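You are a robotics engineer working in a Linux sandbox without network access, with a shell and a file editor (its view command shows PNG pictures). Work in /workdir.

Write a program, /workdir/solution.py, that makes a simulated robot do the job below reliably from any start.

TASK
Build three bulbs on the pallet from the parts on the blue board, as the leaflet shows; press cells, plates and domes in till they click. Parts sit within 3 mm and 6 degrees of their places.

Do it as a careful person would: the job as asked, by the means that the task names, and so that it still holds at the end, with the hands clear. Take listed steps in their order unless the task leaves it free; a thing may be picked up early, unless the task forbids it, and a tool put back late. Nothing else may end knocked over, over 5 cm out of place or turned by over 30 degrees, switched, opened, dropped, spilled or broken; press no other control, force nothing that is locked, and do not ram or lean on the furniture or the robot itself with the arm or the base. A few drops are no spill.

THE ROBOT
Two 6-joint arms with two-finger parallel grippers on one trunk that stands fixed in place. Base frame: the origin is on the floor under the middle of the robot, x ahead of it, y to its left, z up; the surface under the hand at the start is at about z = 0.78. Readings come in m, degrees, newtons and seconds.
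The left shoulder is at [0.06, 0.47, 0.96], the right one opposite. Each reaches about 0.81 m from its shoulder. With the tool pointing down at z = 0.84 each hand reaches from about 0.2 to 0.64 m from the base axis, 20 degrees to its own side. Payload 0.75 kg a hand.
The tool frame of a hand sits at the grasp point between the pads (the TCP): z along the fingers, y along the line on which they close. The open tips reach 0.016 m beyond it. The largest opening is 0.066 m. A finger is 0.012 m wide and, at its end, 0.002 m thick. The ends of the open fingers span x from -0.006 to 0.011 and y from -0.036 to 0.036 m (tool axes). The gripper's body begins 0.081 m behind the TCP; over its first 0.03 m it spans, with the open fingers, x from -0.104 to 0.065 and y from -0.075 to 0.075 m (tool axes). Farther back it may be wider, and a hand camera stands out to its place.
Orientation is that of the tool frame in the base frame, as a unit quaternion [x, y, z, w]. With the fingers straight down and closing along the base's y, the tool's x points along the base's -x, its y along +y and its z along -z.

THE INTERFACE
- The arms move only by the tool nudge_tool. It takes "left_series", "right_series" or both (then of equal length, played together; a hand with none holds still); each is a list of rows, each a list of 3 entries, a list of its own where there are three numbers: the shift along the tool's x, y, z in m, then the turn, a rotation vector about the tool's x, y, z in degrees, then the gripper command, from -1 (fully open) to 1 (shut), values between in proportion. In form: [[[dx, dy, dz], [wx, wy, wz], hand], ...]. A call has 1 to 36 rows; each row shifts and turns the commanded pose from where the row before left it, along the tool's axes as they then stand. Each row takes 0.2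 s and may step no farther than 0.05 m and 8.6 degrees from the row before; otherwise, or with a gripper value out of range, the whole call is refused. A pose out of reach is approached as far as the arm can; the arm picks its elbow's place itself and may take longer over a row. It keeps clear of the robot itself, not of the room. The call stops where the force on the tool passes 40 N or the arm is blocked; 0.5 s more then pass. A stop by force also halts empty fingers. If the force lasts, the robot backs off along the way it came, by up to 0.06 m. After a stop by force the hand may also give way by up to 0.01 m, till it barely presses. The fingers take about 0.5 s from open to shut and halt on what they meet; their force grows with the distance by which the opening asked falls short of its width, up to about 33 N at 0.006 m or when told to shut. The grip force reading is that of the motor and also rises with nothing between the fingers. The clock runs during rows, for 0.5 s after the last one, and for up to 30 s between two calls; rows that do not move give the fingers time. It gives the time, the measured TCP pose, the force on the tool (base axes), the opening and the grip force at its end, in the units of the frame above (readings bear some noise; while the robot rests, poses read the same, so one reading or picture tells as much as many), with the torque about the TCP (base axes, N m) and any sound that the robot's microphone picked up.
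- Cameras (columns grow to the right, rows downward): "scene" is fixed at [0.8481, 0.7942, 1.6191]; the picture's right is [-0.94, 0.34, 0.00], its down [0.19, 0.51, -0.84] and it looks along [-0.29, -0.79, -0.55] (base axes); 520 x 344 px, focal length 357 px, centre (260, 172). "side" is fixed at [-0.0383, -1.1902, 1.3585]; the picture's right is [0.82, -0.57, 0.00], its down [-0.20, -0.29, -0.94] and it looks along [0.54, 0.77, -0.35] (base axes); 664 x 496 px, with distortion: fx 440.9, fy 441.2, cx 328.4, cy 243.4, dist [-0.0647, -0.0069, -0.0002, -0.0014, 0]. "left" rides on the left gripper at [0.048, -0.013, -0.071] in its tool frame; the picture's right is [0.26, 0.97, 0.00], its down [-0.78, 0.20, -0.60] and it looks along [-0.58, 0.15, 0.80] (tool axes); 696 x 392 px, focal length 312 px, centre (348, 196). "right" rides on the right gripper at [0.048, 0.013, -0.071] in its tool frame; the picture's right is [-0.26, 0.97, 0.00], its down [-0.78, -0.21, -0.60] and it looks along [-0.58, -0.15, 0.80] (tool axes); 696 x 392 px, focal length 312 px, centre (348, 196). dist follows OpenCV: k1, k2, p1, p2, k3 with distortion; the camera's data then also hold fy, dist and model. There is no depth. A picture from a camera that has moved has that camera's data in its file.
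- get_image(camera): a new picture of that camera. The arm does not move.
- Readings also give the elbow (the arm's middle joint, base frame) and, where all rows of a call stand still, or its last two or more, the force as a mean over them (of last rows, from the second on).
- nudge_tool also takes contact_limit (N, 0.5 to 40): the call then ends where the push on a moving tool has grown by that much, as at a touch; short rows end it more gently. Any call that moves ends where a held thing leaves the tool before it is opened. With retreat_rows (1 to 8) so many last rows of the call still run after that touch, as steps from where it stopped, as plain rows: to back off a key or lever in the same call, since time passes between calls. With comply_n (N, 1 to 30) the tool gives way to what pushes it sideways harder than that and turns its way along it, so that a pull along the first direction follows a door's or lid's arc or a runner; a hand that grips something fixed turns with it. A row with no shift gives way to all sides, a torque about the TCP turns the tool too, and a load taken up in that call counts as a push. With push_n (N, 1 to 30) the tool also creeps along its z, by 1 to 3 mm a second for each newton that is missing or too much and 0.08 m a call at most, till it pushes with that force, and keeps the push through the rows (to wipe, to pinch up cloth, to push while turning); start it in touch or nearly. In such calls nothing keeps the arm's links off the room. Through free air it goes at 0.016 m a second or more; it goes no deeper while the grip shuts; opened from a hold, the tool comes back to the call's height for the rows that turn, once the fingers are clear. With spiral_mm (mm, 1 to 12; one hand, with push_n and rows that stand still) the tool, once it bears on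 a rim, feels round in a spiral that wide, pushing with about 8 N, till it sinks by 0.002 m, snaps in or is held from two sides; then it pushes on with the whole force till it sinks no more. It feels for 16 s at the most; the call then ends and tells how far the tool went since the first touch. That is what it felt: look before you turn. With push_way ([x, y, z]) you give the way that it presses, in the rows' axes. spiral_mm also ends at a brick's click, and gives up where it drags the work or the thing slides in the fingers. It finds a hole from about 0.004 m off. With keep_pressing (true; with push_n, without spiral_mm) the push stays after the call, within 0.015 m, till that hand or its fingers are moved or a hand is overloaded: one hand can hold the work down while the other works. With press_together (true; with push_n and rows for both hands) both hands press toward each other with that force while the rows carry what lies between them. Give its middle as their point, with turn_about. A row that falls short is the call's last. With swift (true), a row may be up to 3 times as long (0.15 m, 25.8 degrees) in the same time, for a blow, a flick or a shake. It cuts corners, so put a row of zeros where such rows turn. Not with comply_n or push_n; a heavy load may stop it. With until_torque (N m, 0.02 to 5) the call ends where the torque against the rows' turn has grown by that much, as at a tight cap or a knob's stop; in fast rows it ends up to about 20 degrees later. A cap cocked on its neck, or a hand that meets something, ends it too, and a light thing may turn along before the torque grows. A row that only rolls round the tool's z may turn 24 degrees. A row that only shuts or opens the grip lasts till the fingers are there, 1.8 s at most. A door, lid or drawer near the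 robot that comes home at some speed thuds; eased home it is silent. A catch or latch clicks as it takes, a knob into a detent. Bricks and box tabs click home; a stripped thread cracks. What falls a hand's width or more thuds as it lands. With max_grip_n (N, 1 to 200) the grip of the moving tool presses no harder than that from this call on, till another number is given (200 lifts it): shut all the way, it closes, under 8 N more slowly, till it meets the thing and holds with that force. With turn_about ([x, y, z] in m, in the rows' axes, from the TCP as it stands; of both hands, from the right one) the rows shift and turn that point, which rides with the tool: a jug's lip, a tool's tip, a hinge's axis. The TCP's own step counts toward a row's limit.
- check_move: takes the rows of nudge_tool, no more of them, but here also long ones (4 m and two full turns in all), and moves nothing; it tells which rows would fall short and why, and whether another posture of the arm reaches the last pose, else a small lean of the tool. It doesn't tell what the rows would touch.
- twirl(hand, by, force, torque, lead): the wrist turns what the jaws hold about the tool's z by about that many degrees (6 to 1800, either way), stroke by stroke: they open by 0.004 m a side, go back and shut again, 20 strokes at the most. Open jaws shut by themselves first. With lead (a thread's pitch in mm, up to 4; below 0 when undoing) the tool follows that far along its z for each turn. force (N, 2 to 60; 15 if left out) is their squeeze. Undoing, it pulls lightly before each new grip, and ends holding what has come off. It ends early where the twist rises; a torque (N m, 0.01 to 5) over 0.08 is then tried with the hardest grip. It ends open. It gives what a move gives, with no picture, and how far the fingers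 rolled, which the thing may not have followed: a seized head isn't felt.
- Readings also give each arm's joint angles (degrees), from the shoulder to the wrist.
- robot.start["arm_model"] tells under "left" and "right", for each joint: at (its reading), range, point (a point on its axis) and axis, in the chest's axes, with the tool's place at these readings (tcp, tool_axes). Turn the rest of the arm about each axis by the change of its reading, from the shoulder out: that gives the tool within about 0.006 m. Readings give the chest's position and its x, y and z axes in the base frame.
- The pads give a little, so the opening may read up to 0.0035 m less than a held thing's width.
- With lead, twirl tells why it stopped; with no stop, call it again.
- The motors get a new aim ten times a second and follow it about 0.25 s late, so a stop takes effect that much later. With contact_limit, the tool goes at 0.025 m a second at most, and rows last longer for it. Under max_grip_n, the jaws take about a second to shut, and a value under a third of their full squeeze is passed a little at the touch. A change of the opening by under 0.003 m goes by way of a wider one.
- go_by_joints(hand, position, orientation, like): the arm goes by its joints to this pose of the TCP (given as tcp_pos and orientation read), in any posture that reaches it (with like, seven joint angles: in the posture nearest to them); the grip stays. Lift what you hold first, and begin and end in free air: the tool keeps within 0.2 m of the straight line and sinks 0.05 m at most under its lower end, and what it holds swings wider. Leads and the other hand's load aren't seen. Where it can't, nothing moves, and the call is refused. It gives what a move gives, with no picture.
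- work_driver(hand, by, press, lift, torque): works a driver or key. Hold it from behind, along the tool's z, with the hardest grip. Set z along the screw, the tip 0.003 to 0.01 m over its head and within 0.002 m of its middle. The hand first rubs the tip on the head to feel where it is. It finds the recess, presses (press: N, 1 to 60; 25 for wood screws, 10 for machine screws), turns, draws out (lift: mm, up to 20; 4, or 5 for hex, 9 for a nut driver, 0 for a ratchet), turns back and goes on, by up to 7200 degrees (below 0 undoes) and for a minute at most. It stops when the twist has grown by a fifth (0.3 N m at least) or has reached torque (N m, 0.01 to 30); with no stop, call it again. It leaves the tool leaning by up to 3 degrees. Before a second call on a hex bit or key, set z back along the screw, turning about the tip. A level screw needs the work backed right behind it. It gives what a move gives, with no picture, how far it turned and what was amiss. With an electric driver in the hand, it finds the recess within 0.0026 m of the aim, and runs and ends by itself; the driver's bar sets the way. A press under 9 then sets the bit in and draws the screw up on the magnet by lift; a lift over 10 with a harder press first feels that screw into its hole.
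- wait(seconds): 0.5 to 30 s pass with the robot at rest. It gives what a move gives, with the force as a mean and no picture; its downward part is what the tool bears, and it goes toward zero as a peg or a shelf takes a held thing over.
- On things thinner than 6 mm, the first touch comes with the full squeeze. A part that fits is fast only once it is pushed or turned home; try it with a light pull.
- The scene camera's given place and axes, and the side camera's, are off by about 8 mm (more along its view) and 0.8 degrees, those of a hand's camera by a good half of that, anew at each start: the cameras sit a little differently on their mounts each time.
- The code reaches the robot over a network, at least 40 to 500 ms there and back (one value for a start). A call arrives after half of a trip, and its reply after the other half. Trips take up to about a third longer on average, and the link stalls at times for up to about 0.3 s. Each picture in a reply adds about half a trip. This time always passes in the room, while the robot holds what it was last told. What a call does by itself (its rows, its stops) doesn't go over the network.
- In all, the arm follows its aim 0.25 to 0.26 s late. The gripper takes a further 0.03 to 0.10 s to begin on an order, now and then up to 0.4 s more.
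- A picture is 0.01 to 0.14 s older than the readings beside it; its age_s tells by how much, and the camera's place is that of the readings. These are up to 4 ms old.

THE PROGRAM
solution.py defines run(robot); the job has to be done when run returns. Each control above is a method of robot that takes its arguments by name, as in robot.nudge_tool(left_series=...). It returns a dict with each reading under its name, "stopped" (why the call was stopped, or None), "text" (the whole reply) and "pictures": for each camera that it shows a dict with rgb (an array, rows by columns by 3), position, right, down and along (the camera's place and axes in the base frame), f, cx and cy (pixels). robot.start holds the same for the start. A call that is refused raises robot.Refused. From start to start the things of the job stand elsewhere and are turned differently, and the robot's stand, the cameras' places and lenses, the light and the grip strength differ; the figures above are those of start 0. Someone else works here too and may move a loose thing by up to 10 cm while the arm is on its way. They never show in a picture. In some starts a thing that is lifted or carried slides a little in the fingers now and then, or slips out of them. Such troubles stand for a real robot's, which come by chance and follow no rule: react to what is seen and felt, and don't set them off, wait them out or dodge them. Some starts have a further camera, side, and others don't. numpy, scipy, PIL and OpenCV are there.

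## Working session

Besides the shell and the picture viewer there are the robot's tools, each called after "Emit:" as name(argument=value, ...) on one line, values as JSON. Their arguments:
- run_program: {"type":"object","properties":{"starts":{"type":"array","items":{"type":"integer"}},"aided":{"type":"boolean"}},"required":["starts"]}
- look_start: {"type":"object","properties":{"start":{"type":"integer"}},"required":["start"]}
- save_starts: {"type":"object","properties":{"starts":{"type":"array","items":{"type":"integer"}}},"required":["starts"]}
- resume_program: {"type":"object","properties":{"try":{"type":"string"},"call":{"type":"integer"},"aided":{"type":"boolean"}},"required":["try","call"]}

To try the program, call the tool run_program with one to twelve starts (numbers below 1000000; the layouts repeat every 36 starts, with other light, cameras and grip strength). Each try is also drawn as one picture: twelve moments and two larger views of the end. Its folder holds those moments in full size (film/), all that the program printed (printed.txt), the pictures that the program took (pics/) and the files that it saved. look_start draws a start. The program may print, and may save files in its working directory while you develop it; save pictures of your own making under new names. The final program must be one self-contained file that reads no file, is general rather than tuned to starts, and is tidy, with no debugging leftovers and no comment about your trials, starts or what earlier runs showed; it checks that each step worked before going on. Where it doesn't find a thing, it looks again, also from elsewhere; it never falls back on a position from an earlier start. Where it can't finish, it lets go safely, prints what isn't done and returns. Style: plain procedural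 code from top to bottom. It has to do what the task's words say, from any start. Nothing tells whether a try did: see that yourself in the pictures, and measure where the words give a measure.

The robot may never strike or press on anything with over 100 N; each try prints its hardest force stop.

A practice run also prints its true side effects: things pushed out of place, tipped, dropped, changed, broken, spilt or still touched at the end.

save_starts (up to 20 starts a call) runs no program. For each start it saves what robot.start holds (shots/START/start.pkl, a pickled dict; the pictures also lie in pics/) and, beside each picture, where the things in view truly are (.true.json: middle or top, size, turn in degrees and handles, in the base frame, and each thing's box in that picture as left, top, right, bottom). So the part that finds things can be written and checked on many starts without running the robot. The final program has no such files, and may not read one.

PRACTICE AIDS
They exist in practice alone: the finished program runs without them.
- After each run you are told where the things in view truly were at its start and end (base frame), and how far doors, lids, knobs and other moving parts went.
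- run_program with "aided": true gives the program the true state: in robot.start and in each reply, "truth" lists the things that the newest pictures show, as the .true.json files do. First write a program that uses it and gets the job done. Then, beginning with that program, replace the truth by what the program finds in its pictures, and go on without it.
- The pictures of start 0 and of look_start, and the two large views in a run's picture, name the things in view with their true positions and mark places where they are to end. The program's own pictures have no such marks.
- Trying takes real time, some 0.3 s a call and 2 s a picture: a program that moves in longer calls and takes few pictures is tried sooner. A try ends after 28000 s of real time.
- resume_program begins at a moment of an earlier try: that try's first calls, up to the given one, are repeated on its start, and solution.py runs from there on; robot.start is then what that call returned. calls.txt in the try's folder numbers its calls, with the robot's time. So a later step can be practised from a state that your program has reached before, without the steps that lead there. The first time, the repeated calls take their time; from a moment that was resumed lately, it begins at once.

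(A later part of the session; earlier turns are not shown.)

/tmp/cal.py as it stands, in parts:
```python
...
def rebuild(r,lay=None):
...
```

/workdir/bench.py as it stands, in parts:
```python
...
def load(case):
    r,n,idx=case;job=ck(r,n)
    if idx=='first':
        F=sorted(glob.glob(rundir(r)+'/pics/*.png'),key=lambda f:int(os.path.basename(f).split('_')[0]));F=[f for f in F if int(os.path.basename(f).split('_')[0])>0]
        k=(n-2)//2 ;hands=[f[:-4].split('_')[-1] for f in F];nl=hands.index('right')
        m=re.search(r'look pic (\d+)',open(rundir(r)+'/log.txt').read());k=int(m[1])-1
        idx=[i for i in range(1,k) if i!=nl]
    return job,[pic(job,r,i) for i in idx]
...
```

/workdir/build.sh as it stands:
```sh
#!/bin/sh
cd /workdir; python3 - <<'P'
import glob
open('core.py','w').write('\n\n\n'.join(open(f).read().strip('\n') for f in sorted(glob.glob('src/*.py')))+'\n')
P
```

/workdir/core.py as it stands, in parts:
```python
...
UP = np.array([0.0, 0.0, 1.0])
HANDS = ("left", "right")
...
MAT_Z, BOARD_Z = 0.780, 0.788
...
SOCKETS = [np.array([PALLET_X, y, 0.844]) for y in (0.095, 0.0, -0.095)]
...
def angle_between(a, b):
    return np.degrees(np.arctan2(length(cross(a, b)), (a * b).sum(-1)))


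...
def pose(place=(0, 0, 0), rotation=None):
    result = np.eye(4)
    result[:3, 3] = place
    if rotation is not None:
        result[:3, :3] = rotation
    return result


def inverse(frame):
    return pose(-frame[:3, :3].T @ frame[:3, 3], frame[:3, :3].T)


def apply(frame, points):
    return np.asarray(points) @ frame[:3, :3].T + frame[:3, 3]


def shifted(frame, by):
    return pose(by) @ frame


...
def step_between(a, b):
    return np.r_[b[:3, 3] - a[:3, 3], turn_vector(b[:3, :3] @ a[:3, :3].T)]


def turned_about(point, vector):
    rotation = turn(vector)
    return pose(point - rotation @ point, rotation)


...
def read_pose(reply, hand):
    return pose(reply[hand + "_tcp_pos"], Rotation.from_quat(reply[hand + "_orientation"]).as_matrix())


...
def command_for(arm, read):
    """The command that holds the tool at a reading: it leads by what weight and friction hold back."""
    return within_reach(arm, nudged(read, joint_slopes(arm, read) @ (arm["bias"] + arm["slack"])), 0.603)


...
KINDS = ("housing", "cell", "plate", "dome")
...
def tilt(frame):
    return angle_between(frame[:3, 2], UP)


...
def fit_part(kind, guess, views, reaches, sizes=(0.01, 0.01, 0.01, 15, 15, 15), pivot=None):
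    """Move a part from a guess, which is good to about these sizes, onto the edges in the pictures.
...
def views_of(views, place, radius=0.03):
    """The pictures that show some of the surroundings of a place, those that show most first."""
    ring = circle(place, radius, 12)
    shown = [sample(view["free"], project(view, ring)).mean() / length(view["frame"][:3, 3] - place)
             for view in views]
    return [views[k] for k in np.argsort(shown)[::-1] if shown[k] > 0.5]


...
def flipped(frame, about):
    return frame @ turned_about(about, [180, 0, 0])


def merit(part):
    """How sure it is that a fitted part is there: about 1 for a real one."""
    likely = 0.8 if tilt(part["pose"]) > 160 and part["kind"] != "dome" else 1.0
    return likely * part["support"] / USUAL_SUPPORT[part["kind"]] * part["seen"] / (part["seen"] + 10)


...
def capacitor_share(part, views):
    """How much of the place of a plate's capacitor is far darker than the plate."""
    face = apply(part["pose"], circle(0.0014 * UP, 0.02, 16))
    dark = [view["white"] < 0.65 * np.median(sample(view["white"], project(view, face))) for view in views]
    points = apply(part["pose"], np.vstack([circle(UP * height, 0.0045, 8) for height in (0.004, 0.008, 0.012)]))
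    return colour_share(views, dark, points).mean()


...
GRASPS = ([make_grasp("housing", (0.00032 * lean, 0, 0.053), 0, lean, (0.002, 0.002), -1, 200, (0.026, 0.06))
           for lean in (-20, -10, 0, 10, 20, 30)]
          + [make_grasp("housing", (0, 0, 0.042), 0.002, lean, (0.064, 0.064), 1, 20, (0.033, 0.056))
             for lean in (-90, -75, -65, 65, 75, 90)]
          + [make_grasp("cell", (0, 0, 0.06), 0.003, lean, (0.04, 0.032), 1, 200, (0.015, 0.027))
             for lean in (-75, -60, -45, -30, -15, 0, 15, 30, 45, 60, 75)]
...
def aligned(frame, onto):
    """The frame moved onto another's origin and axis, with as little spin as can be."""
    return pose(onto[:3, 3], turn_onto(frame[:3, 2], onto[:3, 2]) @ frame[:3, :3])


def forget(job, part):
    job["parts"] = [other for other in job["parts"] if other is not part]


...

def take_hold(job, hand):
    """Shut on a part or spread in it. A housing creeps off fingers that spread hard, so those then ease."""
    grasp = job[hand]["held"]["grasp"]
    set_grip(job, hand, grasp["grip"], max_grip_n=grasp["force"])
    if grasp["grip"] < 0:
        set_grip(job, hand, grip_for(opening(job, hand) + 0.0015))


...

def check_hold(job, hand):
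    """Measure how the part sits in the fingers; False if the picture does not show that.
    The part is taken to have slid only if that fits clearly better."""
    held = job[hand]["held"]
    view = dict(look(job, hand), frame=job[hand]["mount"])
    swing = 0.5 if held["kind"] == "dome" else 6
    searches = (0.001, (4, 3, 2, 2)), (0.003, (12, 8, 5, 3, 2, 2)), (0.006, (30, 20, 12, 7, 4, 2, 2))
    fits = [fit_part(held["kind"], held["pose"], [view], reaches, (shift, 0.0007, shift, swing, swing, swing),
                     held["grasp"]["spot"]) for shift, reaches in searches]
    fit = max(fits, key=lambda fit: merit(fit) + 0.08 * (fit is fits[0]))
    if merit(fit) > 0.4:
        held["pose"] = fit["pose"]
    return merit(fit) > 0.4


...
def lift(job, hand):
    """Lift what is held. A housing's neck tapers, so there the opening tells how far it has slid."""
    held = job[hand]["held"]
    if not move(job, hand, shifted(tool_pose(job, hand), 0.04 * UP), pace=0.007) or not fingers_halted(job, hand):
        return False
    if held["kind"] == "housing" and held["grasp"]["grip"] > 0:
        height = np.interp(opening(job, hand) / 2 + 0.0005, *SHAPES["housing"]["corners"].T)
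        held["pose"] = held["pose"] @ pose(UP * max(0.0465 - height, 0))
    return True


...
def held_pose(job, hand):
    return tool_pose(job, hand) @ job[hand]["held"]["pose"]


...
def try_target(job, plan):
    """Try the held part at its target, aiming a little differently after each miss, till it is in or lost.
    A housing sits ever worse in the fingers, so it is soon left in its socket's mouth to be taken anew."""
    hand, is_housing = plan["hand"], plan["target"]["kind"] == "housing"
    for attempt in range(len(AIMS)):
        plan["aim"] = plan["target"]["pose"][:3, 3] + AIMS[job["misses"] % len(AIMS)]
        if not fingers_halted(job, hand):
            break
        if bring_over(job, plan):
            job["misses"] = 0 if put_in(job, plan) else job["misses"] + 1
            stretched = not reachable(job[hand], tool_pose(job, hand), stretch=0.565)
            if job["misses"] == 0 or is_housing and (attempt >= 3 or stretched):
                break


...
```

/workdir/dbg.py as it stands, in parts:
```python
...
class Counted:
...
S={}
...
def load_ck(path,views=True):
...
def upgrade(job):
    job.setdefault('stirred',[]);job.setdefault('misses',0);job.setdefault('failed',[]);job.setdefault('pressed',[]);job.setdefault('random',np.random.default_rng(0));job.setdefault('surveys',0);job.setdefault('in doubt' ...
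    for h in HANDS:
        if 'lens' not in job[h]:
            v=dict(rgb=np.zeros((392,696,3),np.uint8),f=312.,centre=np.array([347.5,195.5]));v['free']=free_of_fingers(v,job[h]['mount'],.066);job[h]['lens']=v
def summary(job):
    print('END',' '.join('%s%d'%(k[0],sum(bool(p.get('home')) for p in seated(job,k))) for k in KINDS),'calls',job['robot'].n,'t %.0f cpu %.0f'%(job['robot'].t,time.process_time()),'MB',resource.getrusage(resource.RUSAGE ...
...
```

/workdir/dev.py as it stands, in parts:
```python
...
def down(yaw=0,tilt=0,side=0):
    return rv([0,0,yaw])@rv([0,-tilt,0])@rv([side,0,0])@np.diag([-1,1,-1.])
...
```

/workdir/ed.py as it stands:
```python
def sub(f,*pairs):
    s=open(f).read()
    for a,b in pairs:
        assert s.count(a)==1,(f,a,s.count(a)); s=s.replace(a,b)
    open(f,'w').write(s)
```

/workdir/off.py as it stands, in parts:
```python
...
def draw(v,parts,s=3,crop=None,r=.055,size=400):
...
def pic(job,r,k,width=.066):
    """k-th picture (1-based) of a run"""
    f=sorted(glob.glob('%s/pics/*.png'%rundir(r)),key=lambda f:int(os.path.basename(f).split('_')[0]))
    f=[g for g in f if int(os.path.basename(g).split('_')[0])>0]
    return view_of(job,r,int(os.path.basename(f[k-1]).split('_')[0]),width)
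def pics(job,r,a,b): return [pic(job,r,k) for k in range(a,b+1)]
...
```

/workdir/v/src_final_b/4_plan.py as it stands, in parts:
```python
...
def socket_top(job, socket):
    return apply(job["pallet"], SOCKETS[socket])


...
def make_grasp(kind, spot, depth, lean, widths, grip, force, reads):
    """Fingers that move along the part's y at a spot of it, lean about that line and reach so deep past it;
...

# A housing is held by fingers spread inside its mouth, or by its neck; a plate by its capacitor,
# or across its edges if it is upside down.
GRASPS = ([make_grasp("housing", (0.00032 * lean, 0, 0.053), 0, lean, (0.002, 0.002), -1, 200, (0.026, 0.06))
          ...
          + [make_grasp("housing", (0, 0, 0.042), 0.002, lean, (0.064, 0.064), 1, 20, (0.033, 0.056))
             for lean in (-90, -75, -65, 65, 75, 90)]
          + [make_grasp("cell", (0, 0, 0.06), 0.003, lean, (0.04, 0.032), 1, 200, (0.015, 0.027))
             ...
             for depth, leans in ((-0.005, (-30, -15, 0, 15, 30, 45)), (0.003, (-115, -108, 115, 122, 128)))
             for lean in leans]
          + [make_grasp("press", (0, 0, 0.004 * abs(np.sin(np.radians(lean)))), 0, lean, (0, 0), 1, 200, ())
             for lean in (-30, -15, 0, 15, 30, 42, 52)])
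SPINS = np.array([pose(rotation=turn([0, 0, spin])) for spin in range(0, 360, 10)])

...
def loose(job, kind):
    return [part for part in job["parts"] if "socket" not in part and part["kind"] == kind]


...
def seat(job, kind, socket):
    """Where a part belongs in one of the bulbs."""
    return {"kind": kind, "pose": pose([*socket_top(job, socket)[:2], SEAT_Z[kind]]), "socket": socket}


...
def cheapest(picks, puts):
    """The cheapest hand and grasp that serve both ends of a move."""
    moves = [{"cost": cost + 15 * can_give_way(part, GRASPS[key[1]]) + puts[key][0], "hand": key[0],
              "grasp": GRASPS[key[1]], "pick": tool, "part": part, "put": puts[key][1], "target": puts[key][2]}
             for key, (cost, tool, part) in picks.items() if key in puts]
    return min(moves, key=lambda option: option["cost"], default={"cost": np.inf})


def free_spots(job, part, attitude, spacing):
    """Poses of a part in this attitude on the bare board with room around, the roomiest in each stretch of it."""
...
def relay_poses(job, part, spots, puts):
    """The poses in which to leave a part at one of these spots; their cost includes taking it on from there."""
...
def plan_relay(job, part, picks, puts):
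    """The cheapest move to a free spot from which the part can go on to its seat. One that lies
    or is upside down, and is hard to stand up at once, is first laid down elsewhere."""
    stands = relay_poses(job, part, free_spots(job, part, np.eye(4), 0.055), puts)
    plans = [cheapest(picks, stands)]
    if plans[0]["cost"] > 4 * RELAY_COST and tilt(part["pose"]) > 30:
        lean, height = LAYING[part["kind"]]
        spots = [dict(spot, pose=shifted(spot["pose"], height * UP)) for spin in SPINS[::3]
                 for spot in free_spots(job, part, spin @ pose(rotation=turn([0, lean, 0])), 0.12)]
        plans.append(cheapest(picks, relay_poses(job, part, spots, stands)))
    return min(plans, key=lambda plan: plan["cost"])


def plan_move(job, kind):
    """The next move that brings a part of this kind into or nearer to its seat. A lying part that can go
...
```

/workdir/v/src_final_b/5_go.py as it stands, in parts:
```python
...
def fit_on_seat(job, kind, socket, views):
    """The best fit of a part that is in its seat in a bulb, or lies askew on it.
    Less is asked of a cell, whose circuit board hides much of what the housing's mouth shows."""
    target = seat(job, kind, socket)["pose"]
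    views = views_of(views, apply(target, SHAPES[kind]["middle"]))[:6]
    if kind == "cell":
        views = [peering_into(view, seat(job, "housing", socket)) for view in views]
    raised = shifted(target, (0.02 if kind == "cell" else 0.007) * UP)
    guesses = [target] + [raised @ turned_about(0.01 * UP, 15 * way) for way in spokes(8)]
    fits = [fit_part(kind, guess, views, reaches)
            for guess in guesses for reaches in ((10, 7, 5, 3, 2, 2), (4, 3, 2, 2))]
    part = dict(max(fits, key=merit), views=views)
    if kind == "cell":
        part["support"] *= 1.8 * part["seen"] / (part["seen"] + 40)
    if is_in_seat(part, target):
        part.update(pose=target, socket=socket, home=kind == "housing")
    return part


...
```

View /workdir/v/a.png

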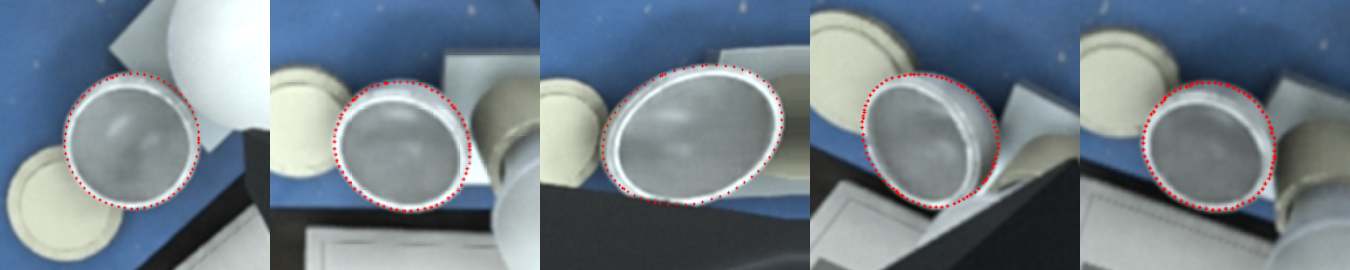

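View /workdir/v/b.png

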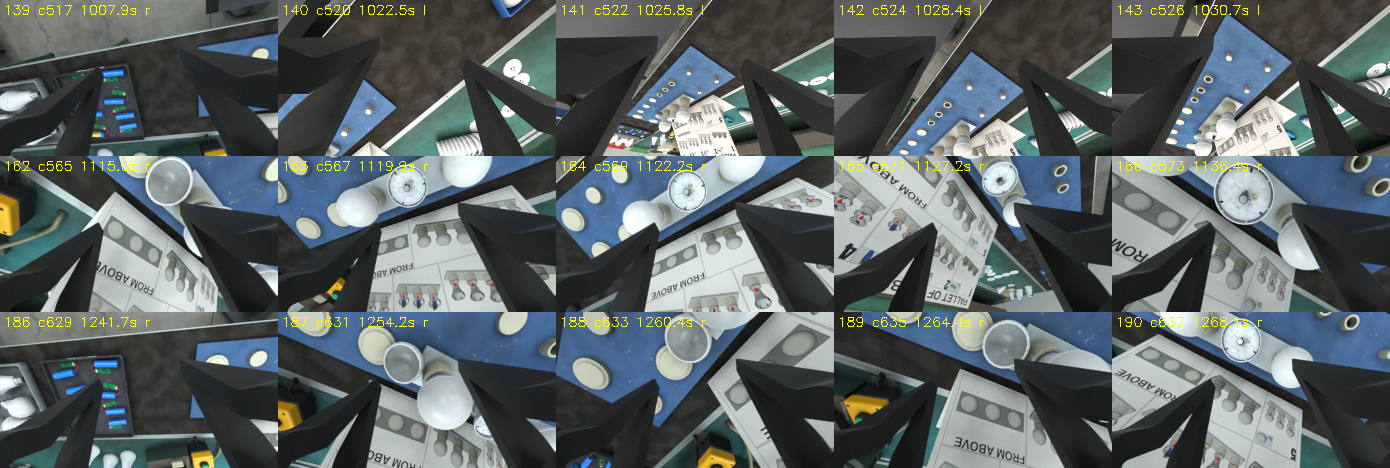

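```bash
cd /workdir; python3 - <<'EOF'
from ed import sub
sub('src/4_plan.py',
('''# A housing is held by fingers spread inside its mouth, or by its neck; a plate by its capacitor,
# or across its edges if it is upside down.''','''# A housing is held by fingers spread inside its mouth, or by its neck; a plate by its capacitor, or across
# its edges if it is upside down; a dome round its widest, or by fingers spread inside if its mouth is up.'''),
('''             for lean in (-90, -75, -65, 65, 75, 90)]''','''             for lean in (-130, -90, -75, -65, 65, 75, 90, 130)]'''),
('''             for lean in leans]
''','''             for lean in leans]
          + [make_grasp("dome", (0, 0, 0.002), 0.008, lean, (0.002, 0.002), -1, 200, (0.03, 0.06))
             for lean in (-150, -165, 180, 165, 150)]
'''),
('''    or is upside down, and is hard to stand up at once, is first laid down elsewhere."""''','''    or is upside down, and is hard to stand up at once, is first laid down elsewhere; one that is
    hemmed in upside down is before that moved as it is."""'''),
('''        plans.append(cheapest(picks, relay_poses(job, part, spots, stands)))
''','''        laid = relay_poses(job, part, spots, stands)
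        plans.append(cheapest(picks, laid))
        if tilt(part["pose"]) > 120:
            spots = free_spots(job, part, flipped(np.eye(4), 0 * UP), 0.05)
            plans.append(cheapest(picks, relay_poses(job, part, spots, laid)))
'''))
sub('src/5_go.py',
('''    Less is asked of a cell, whose circuit board hides much of what the housing's mouth shows."""''',
'''    Less is asked of a cell, whose circuit board hides much of what the housing's mouth shows.
    A housing's rim looks much like a dome, but there is none where the plate's capacitor shows."""'''),
('''        part["support"] *= 1.8 * part["seen"] / (part["seen"] + 40)
''','''        part["support"] *= 1.8 * part["seen"] / (part["seen"] + 40)
    if kind == "dome" and capacitor_share(seat(job, "plate", socket), views) > 0.28:
        part["support"] = 0.0
'''))
EOF
./build.sh; cat > /tmp/g.py <<'EOF'
import sys,time; sys.path.insert(0,'/tmp')
from cal import *
r='049_start267';job=pickle.load(open('/tmp/j267.pkl','rb'));job['surveys']=1
def show(job,kind,name):
    t=time.time();m=plan_move(job,kind)
    print(name,'%.0fs'%(time.time()-t),m and (m['hand'],m['grasp']['lean'],round(m['cost'],1),m['target']['pose'][:3,3]*1000,tilt(m['target']['pose'])),flush=True);return m
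def chain(job,kind,name):
    for k in range(3):
        m=show(job,kind,name)
        if not m or 'socket' in m['target']: break
        forget(job,m['part']);T=m['target'];job['parts'].append(dict(T,views=[]) if tilt(T['pose'])>120 or kind=='housing' else dict(T,pose=pose([*T['pose'][:2,3],BOARD_Z])))
for a,b in ((120,139),(143,165),(167,192)):
    V=pics(job,r,a,b)
    print([round(capacitor_share(seat(job,'plate',s),views_of(V,socket_top(job,s)+.06*UP)[:6]),2) for s in range(3)])
chain(job,'dome','267')
for r,n in (('047_start241',130),('047_start201',134)):
    job=dbg.load_ck('/workdir/runs/%s/ck_%d.pkl'%(r,n),False);dbg.upgrade(job);job['surveys']=1
    d=[p for p in loose(job,'dome') if tilt(p['pose'])>90]
    job['parts']=d+[dict(seat(job,k,s),home=True,views=[]) for k in KINDS for s in range(3) if (k,s)!=('dome',1)]
    chain(job,'dome',r)
job['parts']=[{'kind':'housing','pose':flipped(pose([-.02,.22,BOARD_Z]),.036*UP)}]+[dict(seat(job,'housing',s),home=True,views=[]) for s in (1,2)]
chain(job,'housing','mouth-down')
EOF
python3 /tmp/g.py; cat > /tmp/f.py <<'EOF'
import glob,re
for f in sorted(glob.glob('/workdir/runs/0[34]*/log.txt')):
    if int(f.split('/')[-2][:3])<35 or '046' in f or '047' in f: continue
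    L=open(f).read().split('\n')
    for i,l in enumerate(L):
        m=re.search(r'PLAN (\w+) housing w64 lean (-?\d+).* to (\d) t(\d+) wrist .*\] \[(.*?)\]',l)
        if not m: continue
        j=i+1;B=[]
        while j<len(L) and 'STEP' not in L[j]: B.append(L[j]);j+=1
        print(f.split('/')[-2],m[1][0],'L'+m[2],'s'+m[3],m[5].split()[0],[re.search(r'merit (\S+).*?(tilt.*?/\d+|$)',b).groups() for b in B if 'hold pic' in b],[b[b.index(']')+1:].strip() for b in B if 'PUT' in b],[b.split()[6:8] for b in B if 'onseat' in b])
EOF
python3 /tmp/f.py | cut -c1-260
```

```text
[np.float64(0.0), np.float64(0.71), np.float64(0.0)]
[np.float64(0.0), np.float64(0.61), np.float64(0.0)]
[np.float64(0.0), np.float64(0.63), np.float64(0.0)]
267 37s ('right', -150, np.float64(36.2), array([-90.0, 360.0, 828.6]), np.float64(180.0))
267 36s ('left', 128, np.float64(22.9), array([-10.0, 360.0, 832.0]), np.float64(52.99999999999999))
267 0s ('right', 30, np.float64(2.5), array([ 58.0,  -0.0, 883.0]), np.float64(0.0))
047_start241 36s ('right', 150, np.float64(44.3), array([-100.0,  300.0,  828.6]), np.float64(180.0))
047_start241 32s ('left', 128, np.float64(25.0), array([-10.0, 360.0, 832.0]), np.float64(52.99999999999999))
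047_start241 2s ('left', 0, np.float64(7.8), array([-10.0, 228.0, 788.0]), np.float64(0.0))
047_start201 34s ('right', 150, np.float64(48.9), array([  -0.0, -264.0,  828.6]), np.float64(180.0))
047_start201 39s ('right', 128, np.float64(36.4), array([  90.0, -180.0,  832.0]), np.float64(52.99999999999999))
047_start201 0s ('right', -30, np.float64(4.0), array([ 58.0,  -0.2, 883.0]), np.float64(0.0))
mouth-down 19s ('left', -130, np.float64(38.6), array([ 10.0, 276.0, 859.9]), np.float64(180.0))
mouth-down 23s ('left', 130, np.float64(25.0), array([ 10.0, 324.0, 799.7]), np.float64(73.0))
mouth-down 1s ('left', 65, np.float64(4.8), array([ 58.1,  94.8, 813.0]), np.float64(0.0))
035_start145 l L65 s2 557.1 [] [] []
035_start146 l L65 s0 524.5 [('1.07', 'tilt 73.6/73'), ('0.33', 'tilt 0.7/1')] ['True foot [-1.9  1.7 -1.3] open 44.1'] [['0.22', 'False'], ['0.91', 'True']]
035_start148 r L65 s2 412.5 [('0.91', 'tilt 73.2/73')] [] []
035_start148 r L75 s1 394.3 [('0.91', 'tilt 77.1/77'), ('0.39', 'tilt 0.2/1')] ['True foot [-1.6 -0.8  2.2] open 43.7'] [['0.47', 'True'], ['0.97', 'True']]
035_start149 l L65 s1 563.4 [('1.03', 'tilt 74.1/74'), ('0.12', 'tilt 0.5/1')] ['True foot [-1.0 -0.2  2.6] open 43.8'] [['0.46', 'True'], ['0.98', 'True']]
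035_start170 l L65 s0 521.9 [('1.02', 'tilt 81.7/81'), ('0.08', 'tilt 0.2/1')] ['True foot [-1.0  0.9  2.5] open 43.6'] [['0.44', 'False'], ['0.87', 'True']]
035_start171 l L65 s0 543.9 [('1.07', 'tilt 73.3/73'), ('0.28', 'tilt 0.5/5')] ['True foot [-2.4  0.1 -1.6] open 41.8'] [['0.31', 'False'], ['0.96', 'True']]
045_start238 l L65 s1 517.5 [] [] []
045_start238 l L65 s1 517.8 [('1.03', 'tilt 73.9/73'), ('0.27', 'tilt 1.3/1')] ['True foot [-1.9 -0.1 -1.5] open 41.9'] [['0.75', 'True']]
045_start247 l L65 s1 582.2 [('1.04', 'tilt 73.7/73'), ('0.35', 'tilt 2.2/2')] ['True foot [ 0.0 -0.2  4.2] open 42.6'] [['0.85', 'True']]
045_start250 l L75 s2 578.6 [('1.02', 'tilt 73.5/73'), ('0.41', 'tilt 1.7/1')] ['True foot [0.7 0.5 2.3] open 44.6'] [['0.87', 'True']]
045_start253 l L65 s2 556.6 [('1.02', 'tilt 66.2/66'), ('0.22', 'tilt 0.8/0')] ['True foot [-1.2  1.6 -0.6] open 44.8'] [['0.95', 'True']]
045_start256 r L65 s2 412.2 [('0.97', 'tilt 85.7/86'), ('0.60', 'tilt 2.3/2')] ['True foot [-1.1 -1.6  1.3] open 45.4'] [['0.83', 'False']]
045_start256 l L65 s1 555.0 [('1.07', 'tilt 74.5/74'), ('0.59', 'tilt 2.2/2')] ['True foot [-0.3  0.4  1.9] open 41.8'] [['0.91', 'True']]
```

```bash
cd /workdir; cat > /tmp/h.py <<'EOF'
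import sys,re; sys.path.insert(0,'/tmp')
from cal import *
def fits(job,hand,v,prior,g,sign):
    view=dict(v,frame=job[hand]['mount'],white=sign*v['white'])
    searches = (0.001, (4, 3, 2, 2)), (0.003, (12, 8, 5, 3, 2, 2)), (0.006, (30, 20, 12, 7, 4, 2, 2))
    F=[fit_part('housing',prior,[view],reaches,(s,.0007,s,6,6,6),g['spot']) for s,reaches in searches]
    return max(F,key=lambda f:merit(f)+.08*(f is F[0]))
ims=[]
def case(job,r,a,b,lean,w):
    g=[g for g in GRASPS if g['kind']=='housing' and g['width']==.064 and g['lean']==lean][0]
    A,B=pic(job,r,a,w),pic(job,r,b,w);h=A['hand'];f=fits(job,h,A,inverse(g['tool']),g,1);o=''
    for sign in (1,-1):
        q=fits(job,h,B,f['pose'],g,sign);o+=' | %.2f %d %s'%(merit(q),q['seen'],step_between(f['pose'],aligned(f['pose'],q['pose']))*[1000,1000,1000,1,1,1])
    print(r,a,'%.2f'%merit(f),o,flush=True)
    ims.append(cv2.resize(draw(dict(B,frame=job[h]['mount']),[q],2),(464,261),interpolation=cv2.INTER_AREA))
job,_=rebuild('049_start269')
case(job,'049_start269',94,95,65,.044);case(job,'049_start269',127,128,65,.044)
for r in ('035_start146','035_start149','035_start170','035_start171','045_start238','045_start247','045_start253'):
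    L=open('/workdir/runs/%s/log.txt'%r).read().split('STEP')
    for b in L:
        m=re.search(r'PLAN (\w+) housing w64 lean (-?\d+).* to (\d) t',b);H=re.findall(r'hold pic (\d+) .*?open (\S+)',b)
        if m and len(H)>1:
            job=dbg.load_ck('/workdir/runs/%s/ck_%s.pkl'%(r,b.split()[1]),False);case(job,r,int(H[0][0]),int(H[1][0]),int(m[2]),float(H[1][1])/1000)
ims=ims[:9];cv2.imwrite('/workdir/v/a.png',np.vstack([np.hstack(ims[i:i+3]) for i in (0,3,6)])[...,::-1])
EOF
python3 /tmp/h.py | grep -v mount
```

```text
049_start269 94 0.99  | 0.20 52 [-0.6  0.6  0.5 -0.3 -0.9  0.6] | 0.81 52 [-0.1 -0.1  0.1  0.1  0.6 -0.3]
049_start269 127 0.98  | 0.13 53 [-1.4  1.2  1.9 -0.7 -2.7  1.5] | 0.47 47 [ 1.1  0.9 -3.8 -0.6  2.9  1.2]
035_start146 24 1.08  | 0.30 86 [-0.2 -0.0 -0.4  0.1  0.1 -0.2] | 0.76 85 [-0.1  0.0 -0.1  0.0  0.7 -0.1]
035_start149 28 0.23  | 0.21 84 [-1.0 -0.9 -1.2  0.5  1.0 -1.1] | 0.40 82 [ 0.1 -0.0 -0.1  0.1  0.7 -0.2]
035_start170 24 1.00  | 0.04 81 [ 0.1 -0.0 -0.1  0.0  0.2 -0.0] | 0.76 82 [-0.1  0.2  0.2 -0.1  0.5  0.2]
035_start171 28 1.05  | 0.37 60 [-0.4  5.2  3.8 -2.9  1.6  6.5] | 0.53 44 [ 2.5 -1.9 -7.8  1.0  6.9 -2.2]
045_start238 45 1.02  | 0.28 71 [ 0.2  0.2 -0.9 -0.3  1.1  0.6] | 0.76 74 [-0.4  0.2  0.1 -0.1  0.1  0.2]
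045_start247 24 1.02  | 0.36 77 [-0.3  0.0 -0.1 -0.0  0.0  0.1] | 0.65 82 [-0.7 -0.1  0.5  0.1  0.6 -0.2]
045_start253 24 1.02  | 0.22 72 [ 0.8 -0.3 -2.7  0.0  3.7  0.0] | 0.76 75 [-0.2  0.1  0.2 -0.1 -0.1  0.2]
```

View /workdir/v/a.png

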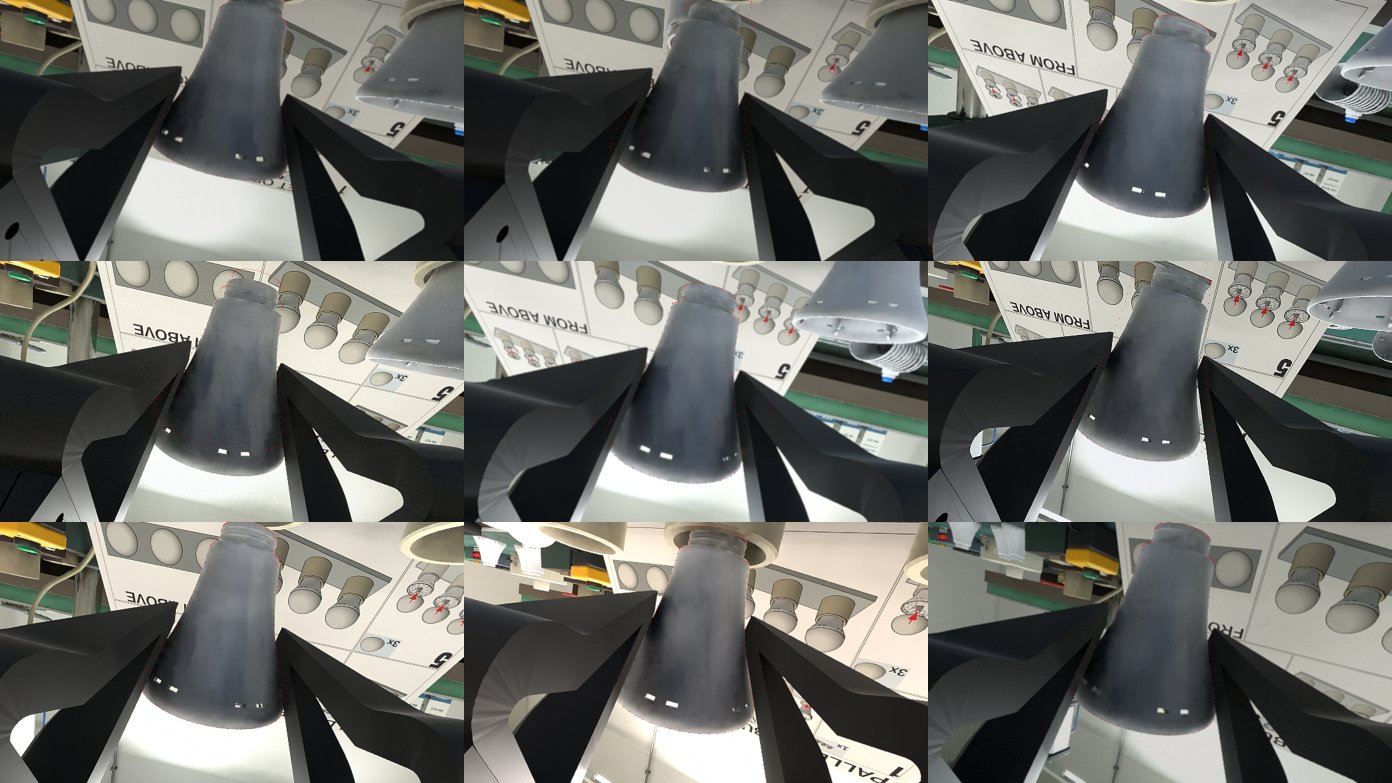

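```bash
cd /workdir; python3 - <<'EOF'
s=open('/tmp/h.py').read()
s=s.replace("""    return max(F,key""","""    if sign<0:
        about=apply(prior,g['spot'])
        for x,z,a in [(x,z,a) for x in(-.006,0,.006) for z in (-.006,0,.006) for a in (-10,0,10)]:
            F.append(fit_part('housing',shifted(turned_about(about,[0,a,0])@prior,[x,0,z]),[view],(16,10,6,3,2,2),(.004,.0007,.004,6,6,6),g['spot']))
        print('    ',[round(merit(f),2) for f in F[:3]],sorted([round(merit(f),2) for f in F[3:]])[-6:])
    return max(F,key""").replace("""step_between(f['pose'],aligned(f['pose'],q['pose']))*[1000,1000,1000,1,1,1])""","""np.r_[apply(inverse(f['pose']),q['pose'][:3,3])*1000,angle_between(f['pose'][:3,2],q['pose'][:3,2])])""").replace("(464,261)","(696,392)").replace("ims=ims[:9];cv2.imwrite('/workdir/v/a.png',np.vstack([np.hstack(ims[i:i+3]) for i in (0,3,6)])[...,::-1])","cv2.imwrite('/workdir/v/a.png',np.hstack([ims[1],ims[5]])[...,::-1])").replace("[q],2)","[q],3)")
open('/tmp/h.py','w').write(s)
EOF
python3 /tmp/h.py | grep -v mount
```

```text
     [0.81, 0.81, 0.81] [0.69, 0.72, 0.8, 0.8, 0.81, 0.82]
049_start269 94 0.99  | 0.20 52 [0.7 0.7 0.3 1.2] | 0.81 52 [ 0.2 -0.1  0.1  0.7]
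     [0.18, 0.47, 0.45] [0.48, 0.51, 0.52, 0.59, 0.59, 0.6]
049_start269 127 0.98  | 0.13 53 [2.3 1.2 0.5 3.2] | 0.60 76 [5.4 0.4 5.0 2.0]
     [0.76, 0.76, 0.75] [0.57, 0.58, 0.6, 0.66, 0.75, 0.78]
035_start146 24 1.08  | 0.30 86 [-0.3 -0.0  0.3  0.3] | 0.76 85 [-0.1  0.0  0.1  0.7]
     [0.4, 0.36, 0.37] [0.53, 0.71, 0.76, 0.77, 0.79, 0.86]
035_start149 28 0.23  | 0.21 84 [-0.6 -0.8  1.5  1.6] | 0.86 79 [-6.7 -1.8  6.8  3.1]
     [0.76, 0.79, 0.79] [0.64, 0.65, 0.72, 0.78, 0.79, 0.81]
035_start170 24 1.00  | 0.04 81 [-0.1 -0.0 -0.0  0.2] | 0.76 82 [0.2 0.2 0.1 0.6]
     [0.23, 0.34, 0.53] [0.51, 0.58, 0.59, 0.6, 0.62, 0.65]
035_start171 28 1.05  | 0.37 60 [ 3.6  5.2 -1.1  7.3] | 0.65 80 [-0.3  2.1  5.7  6.8]
     [0.76, 0.7, 0.6] [0.5, 0.52, 0.59, 0.6, 0.69, 0.7]
045_start238 45 1.02  | 0.28 71 [-0.9  0.2  0.2  1.3] | 0.76 74 [0.3 0.2 0.3 0.2]
     [0.54, 0.65, 0.65] [0.49, 0.5, 0.55, 0.56, 0.66, 0.67]
045_start247 24 1.02  | 0.36 77 [0.1 0.0 0.3 0.1] | 0.67 82 [ 1.4 -0.1  0.6  0.3]
     [0.76, 0.78, 0.78] [0.56, 0.57, 0.59, 0.73, 0.77, 0.79]
045_start253 24 1.02  | 0.22 72 [-2.8 -0.3  0.4  3.7] | 0.76 75 [0.3 0.1 0.1 0.3]
```

View /workdir/v/a.png

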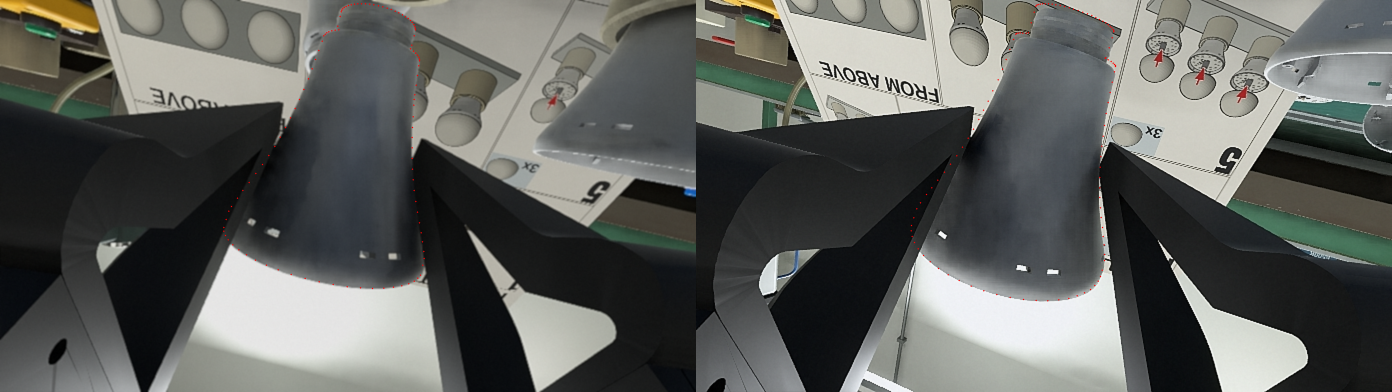

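```bash
cd /workdir; python3 - <<'EOF'
from ed import sub
sub('src/6_do.py',
('''def check_hold(job, hand):''','''def is_by_neck(grasp):
    return grasp["kind"] == "housing" and grasp["grip"] > 0


def fits_in_shade(held, view):
    """The good fits of a held housing that shows dark against a bright backdrop, however it has slid."""
    shaded, spot, shifts = dict(view, white=-view["white"]), held["grasp"]["spot"], (-0.006, 0, 0.006)
    guesses = [shifted(turned_about(apply(held["pose"], spot), [0, swing, 0]) @ held["pose"], [x, 0, z])
               for x in shifts for z in shifts for swing in (-10, 0, 10)]
    fits = [fit_part("housing", guess, [shaded], (16, 10, 6, 3, 2, 2), (0.004, 0.0007, 0.004, 6, 6, 6), spot)
            for guess in guesses]
    fits.append(fit_part("housing", held["pose"], [shaded], (4, 3, 2, 2), (0.001, 0.0007, 0.001, 6, 6, 6), spot))
    return [fit for fit in fits if merit(fit) > 0.56]


def check_hold(job, hand):'''),
('''    fit = max(fits, key=lambda fit: merit(fit) + 0.08 * (fit is fits[0]))
    if merit(fit) > 0.4:
''','''    if is_by_neck(held["grasp"]) and max(map(merit, fits)) < 0.6:
        fits += fits_in_shade(held, view)
    fit = max(fits, key=lambda fit: merit(fit) + 0.08 * (fit is fits[0]))
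    if merit(fit) > 0.4:
'''),
('''    if held["kind"] == "housing" and held["grasp"]["grip"] > 0:''','''    if is_by_neck(held["grasp"]):'''),
('''            if job["misses"] == 0 or is_housing and (attempt >= 3 or stretched):''',
'''            in_mouth = is_housing and held_pose(job, hand)[2, 3] < SOCKETS[0][2] - 0.012
            if job["misses"] == 0 or in_mouth and (attempt >= 3 or stretched):'''))
s=open('src/6_do.py').read()
a=s.index('def is_by_neck');b=s.index('def fits_in_shade');blk=s[a:b];s=s[:a]+s[b:]
s=s.replace('def take_hold',blk+'def take_hold');open('src/6_do.py','w').write(s)
EOF
./build.sh; python3 lint.py; grep -n "STEP\|stock\|SURVEY" runs/045_start253/log.txt | tail -12 | cut -c1-160
cat > solution.py <<'EOF'
import sys; sys.path.insert(0,'/workdir')
import dbg,core,pickle
from core import *
def run(robot):
    job=pickle.load(open('/tmp/j267.pkl','rb'));job.update(reply=robot.start,robot=dbg.Counted(robot,476),surveys=0);job['in doubt']=True
    job['parts']=[p for p in job['parts'] if 'socket' in p]
    for h in HANDS:
        job[h].update(held=None,slack=np.zeros(6),grip=-1.0);job[h]['aim']=command_for(job[h],read_pose(robot.start,h))
    dbg.S['job']=job;dbg.S['b0']=np.array([.375,-.25,0]);dbg.S['cap']=800
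    core.new_job=lambda r:job;core.set_up=lambda j:True
    try: core.run(robot)
    finally: dbg.summary(job)
EOF
cp solution.py v/exp_267.py; awk '$1>=470 && $1<=479' runs/049_start267/calls.txt
```

```text
unused [] dups []
move UNDEFINED {'pace', 'targets'}
452:stock d [  12 -226] t7 m0.78
453:STEP call 523 t 1181 cpu 86
459:STEP call 525 t 1189 cpu 86
460:  SURVEY from pic 140
485:stock d [  15 -225] t168 m0.66
497:stock d [  15 -225] t170 m0.69
498:STEP call 581 t 1331 cpu 97
499:  SURVEY from pic 166
524:stock d [  15 -225] t167 m0.72
536:stock d [  11 -226] t7 m0.79
537:STEP call 637 t 1474 cpu 108
543:STEP call 639 t 1483 cpu 108
470 916.4 s nudge_tool
471 918.4 s nudge_tool
472 918.5 s get_image
473 922.3 s nudge_tool
474 924.2 s nudge_tool
475 926.6 s nudge_tool
476 930.1 s nudge_tool
477 935.7 s nudge_tool
478 935.7 s get_image
479 939.0 s nudge_tool
```

Emit:
resume_program(try="049_start267", call=476, aided=true)

```text
start 267: the program ran to its end; ended at 1525 s after 263 calls; force stops 0; side effects: none; picture: runs/051_start267/film.png
truly, at the start (base frame, m): white housing middle [0.27, -0.102, 0.824], turned 80.0 degrees; white housing middle [0.451, 0.049, 0.824], turned -7.0 degrees; white housing middle [0.299, 0.066, 0.824], turned 125.0 degrees; wired cell middle [0.32, 0.162, 0.817], turned 54.0 degrees; light plate middle [0.332, -0.292, 0.802], turned 146.0 degrees; opal dome middle [0.452, -0.655, 0.804], turned 103.0 degrees; wired cell middle [0.552, 0.013, 0.817], turned 21.0 degrees; light plate middle [0.278, -0.566, 0.801], turned -81.0 degrees; opal dome middle [0.528, -0.527, 0.802], turned 80.0 degrees; wired cell middle [0.373, -0.05, 0.825], turned 45.0 degrees; light plate middle [0.365, -0.472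, 0.795], turned 33.0 degrees; opal dome middle [0.296, -0.673, 0.8], turned -63.0 degrees; bulb pallet middle [0.433, -0.25, 0.816], turned -90.0 degrees; blue kit board middle [0.375, -0.25, 0.796], turned -90.0 degrees; bulb leaflet middle [0.614, -0.249, 0.913], turned -92.0 degrees; empty housing middle [0.735, 0.148, 0.812], turned -35.0 degrees
truly, at the end (base frame, m): white housing middle [0.433, -0.345, 0.849], turned 39.0 degrees; white housing middle [0.432, -0.155, 0.849], turned 15.0 degrees; white housing middle [0.432, -0.25, 0.849], turned 85.0 degrees; wired cell middle [0.432, -0.346, 0.84], turned -146.0 degrees; light plate middle [0.432, -0.155, 0.886], turned -160.0 degrees; opal dome middle [0.432, -0.25, 0.903], turned -114.0 degrees; wired cell middle [0.434, -0.155, 0.84], turned -16.0 degrees; light plate middle [0.433, -0.345, 0.886], turned -40.0 degrees; opal dome middle [0.432, -0.155, 0.903], turned 111.0 degrees; wired cell middle [0.433, -0.25, 0.84], turned 25.0 degrees; light plate middle [0.432, -0.25, 0.886], turned 80.0 degrees; opal dome middle [0.433, -0.345, 0.903], turned -2.0 degrees; blue kit board middle [0.375, -0.25, 0.796], turned -90.0 degrees; bulb pallet middle [0.433, -0.25, 0.816], turned -90.0 degrees
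truly, parts that move: green press button slides from 0 (shut) to 5 (open) mm: -0 at the start, -0 to -0 on the way, -0 at the end; press ram slides from 0 (shut) to 105 (open) mm: 0 at the start, 0 to 0 on the way, 0 at the end; driver board turns from 0 (shut) to 170 (open) degrees: -0 at the start, -0 to -0 on the way, -0 at the end; driver board turns from 0 (shut) to 170 (open) degrees: -0 at the start, -0 to -0 on the way, -0 at the end; driver board turns from 0 (shut) to 170 (open) degrees: -0 at the start, -0 to -0 on the way, -0 at the end
All three bulbs are built.
END h3 c3 p3 d3 calls 739 t 1525 cpu 117 MB 386
```

```bash
cd /workdir && ./build.sh; python3 lint.py; cp core.py solution.py; cp core.py v/final_c.py; wc -l solution.py; diff v/final_b.py solution.py | head -300
```

```text
unused [] dups []
move UNDEFINED {'targets', 'pace'}
2012 solution.py
473,485d472
< def random_search(score, sizes, rounds):
<     """The best of ever narrower clouds of guesses."""
<     random = np.random.default_rng(0)
<     best = np.zeros(len(sizes))
<     top = score(best)
<     for scale, count in rounds:
<         for guess in best + random.normal(size=(count, len(sizes))) * sizes * scale:
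<             value = score(guess)
<             if value > top:
<                 best, top = guess, value
<     return best
< 
< 
539,540c526,528
<     """Find how the camera sits on the hand, from the outlines of the fingers."""
<     sizes = np.array([0.004] * 3 + [0.4] * 3)
---
>     """Find how the camera sits on the hand, from the outlines of the fingers. Its given place
>     is the least sure along its view."""
>     sizes = np.array([0.01] * 3 + [0.4] * 3)
545,550c533,537
< 
<     def contrast(shift):
<         pixels = project(views[0], points, shifted(arm["read_mount"], shift))
<         return (sample(backdrop, pixels + 3 * normals) - sample(backdrop, pixels - 3 * normals)).sum()
< 
<     error = np.r_[random_search(contrast, sizes[:3], ((1.2, 2500), (0.4, 400), (0.15, 200))), 0, 0, 0]
---
>     across, along = np.linspace(-0.021, 0.021, 29), np.linspace(-0.036, 0.036, 25)
>     shifts = np.stack(np.meshgrid(across, across, along), -1).reshape(-1, 3) @ arm["read_mount"][:3, :3].T
>     pixels, normals = project(views[0], points[::5] - shifts[:, None], arm["read_mount"]), normals[::5]
>     contrast = (sample(backdrop, pixels + 3 * normals) - sample(backdrop, pixels - 3 * normals)).sum(1)
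>     error = np.r_[shifts[np.argmax(contrast)], 0, 0, 0]
1168,1169c1155,1156
< # A housing is held by fingers spread inside its mouth, or by its neck; a plate by its capacitor,
< # or across its edges if it is upside down.
---
> # A housing is held by fingers spread inside its mouth, or by its neck; a plate by its capacitor, or across
> # its edges if it is upside down; a dome round its widest, or by fingers spread inside if its mouth is up.
1173c1160
<              for lean in (-90, -75, -65, 65, 75, 90)]
---
>              for lean in (-130, -90, -75, -65, 65, 75, 90, 130)]
1184a1172,1173
>           + [make_grasp("dome", (0, 0, 0.002), 0.008, lean, (0.002, 0.002), -1, 200, (0.03, 0.06))
>              for lean in (-150, -165, 180, 165, 150)]
1328c1317,1318
<     or is upside down, and is hard to stand up at once, is first laid down elsewhere."""
---
>     or is upside down, and is hard to stand up at once, is first laid down elsewhere; one that is
>     hemmed in upside down is before that moved as it is."""
1335c1325,1329
<         plans.append(cheapest(picks, relay_poses(job, part, spots, stands)))
---
>         laid = relay_poses(job, part, spots, stands)
>         plans.append(cheapest(picks, laid))
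>         if tilt(part["pose"]) > 120:
>             spots = free_spots(job, part, flipped(np.eye(4), 0 * UP), 0.05)
>             plans.append(cheapest(picks, relay_poses(job, part, spots, laid)))
1530c1524,1525
<     Less is asked of a cell, whose circuit board hides much of what the housing's mouth shows."""
---
>     Less is asked of a cell, whose circuit board hides much of what the housing's mouth shows.
>     A housing's rim looks much like a dome, but there is none where the plate's capacitor shows."""
1541a1537,1538
>     if kind == "dome" and capacitor_share(seat(job, "plate", socket), views) > 0.28:
>         part["support"] = 0.0
1640a1638,1641
> def is_by_neck(grasp):
>     return grasp["kind"] == "housing" and grasp["grip"] > 0
> 
> 
1660a1662,1672
> def fits_in_shade(held, view):
>     """The good fits of a held housing that shows dark against a bright backdrop, however it has slid."""
>     shaded, spot, shifts = dict(view, white=-view["white"]), held["grasp"]["spot"], (-0.006, 0, 0.006)
>     guesses = [shifted(turned_about(apply(held["pose"], spot), [0, swing, 0]) @ held["pose"], [x, 0, z])
>                for x in shifts for z in shifts for swing in (-10, 0, 10)]
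>     fits = [fit_part("housing", guess, [shaded], (16, 10, 6, 3, 2, 2), (0.004, 0.0007, 0.004, 6, 6, 6), spot)
>             for guess in guesses]
>     fits.append(fit_part("housing", held["pose"], [shaded], (4, 3, 2, 2), (0.001, 0.0007, 0.001, 6, 6, 6), spot))
>     return [fit for fit in fits if merit(fit) > 0.56]
> 
> 
1669a1682,1683
>     if is_by_neck(held["grasp"]) and max(map(merit, fits)) < 0.6:
>         fits += fits_in_shade(held, view)
1701c1715
<     if held["kind"] == "housing" and held["grasp"]["grip"] > 0:
---
>     if is_by_neck(held["grasp"]):
1812c1826,1827
<             if job["misses"] == 0 or is_housing and (attempt >= 3 or stretched):
---
>             in_mouth = is_housing and held_pose(job, hand)[2, 3] < SOCKETS[0][2] - 0.012
>             if job["misses"] == 0 or in_mouth and (attempt >= 3 or stretched):
```

```bash
cd /workdir && (time N=4 timeout 200 python3 /tmp/d.py 270 269) 2>&1 | tail -20; (time timeout 200 python3 fake.py 034_start111:48) 2>&1 | tail -15
```

```text
270 left [ 51.0 -15.0 -70.2] [ 0.1  0.2 -0.2] 0.5s [0.0 0.0 0.0 0.0]
270 right [ 54.7  17.9 -80.3] [-0.2  0.1  0.4] 0.6s [0.0 0.0 0.0 0.0]
269 left [ 46.6 -12.7 -76.7] [-0.2  0.2 -0.2] 0.4s [0.0 0.0 0.0 0.0]
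269 right [ 50.4  11.2 -68.0] [ 0.3 -0.3 -0.4] 0.4s [0.0 0.0 0.0 0.0]

real	0m7.845s
user	0m8.738s
sys	0m0.669s
All three bulbs are built.
329
366

real	0m45.722s
user	0m39.540s
sys	0m1.391s
```

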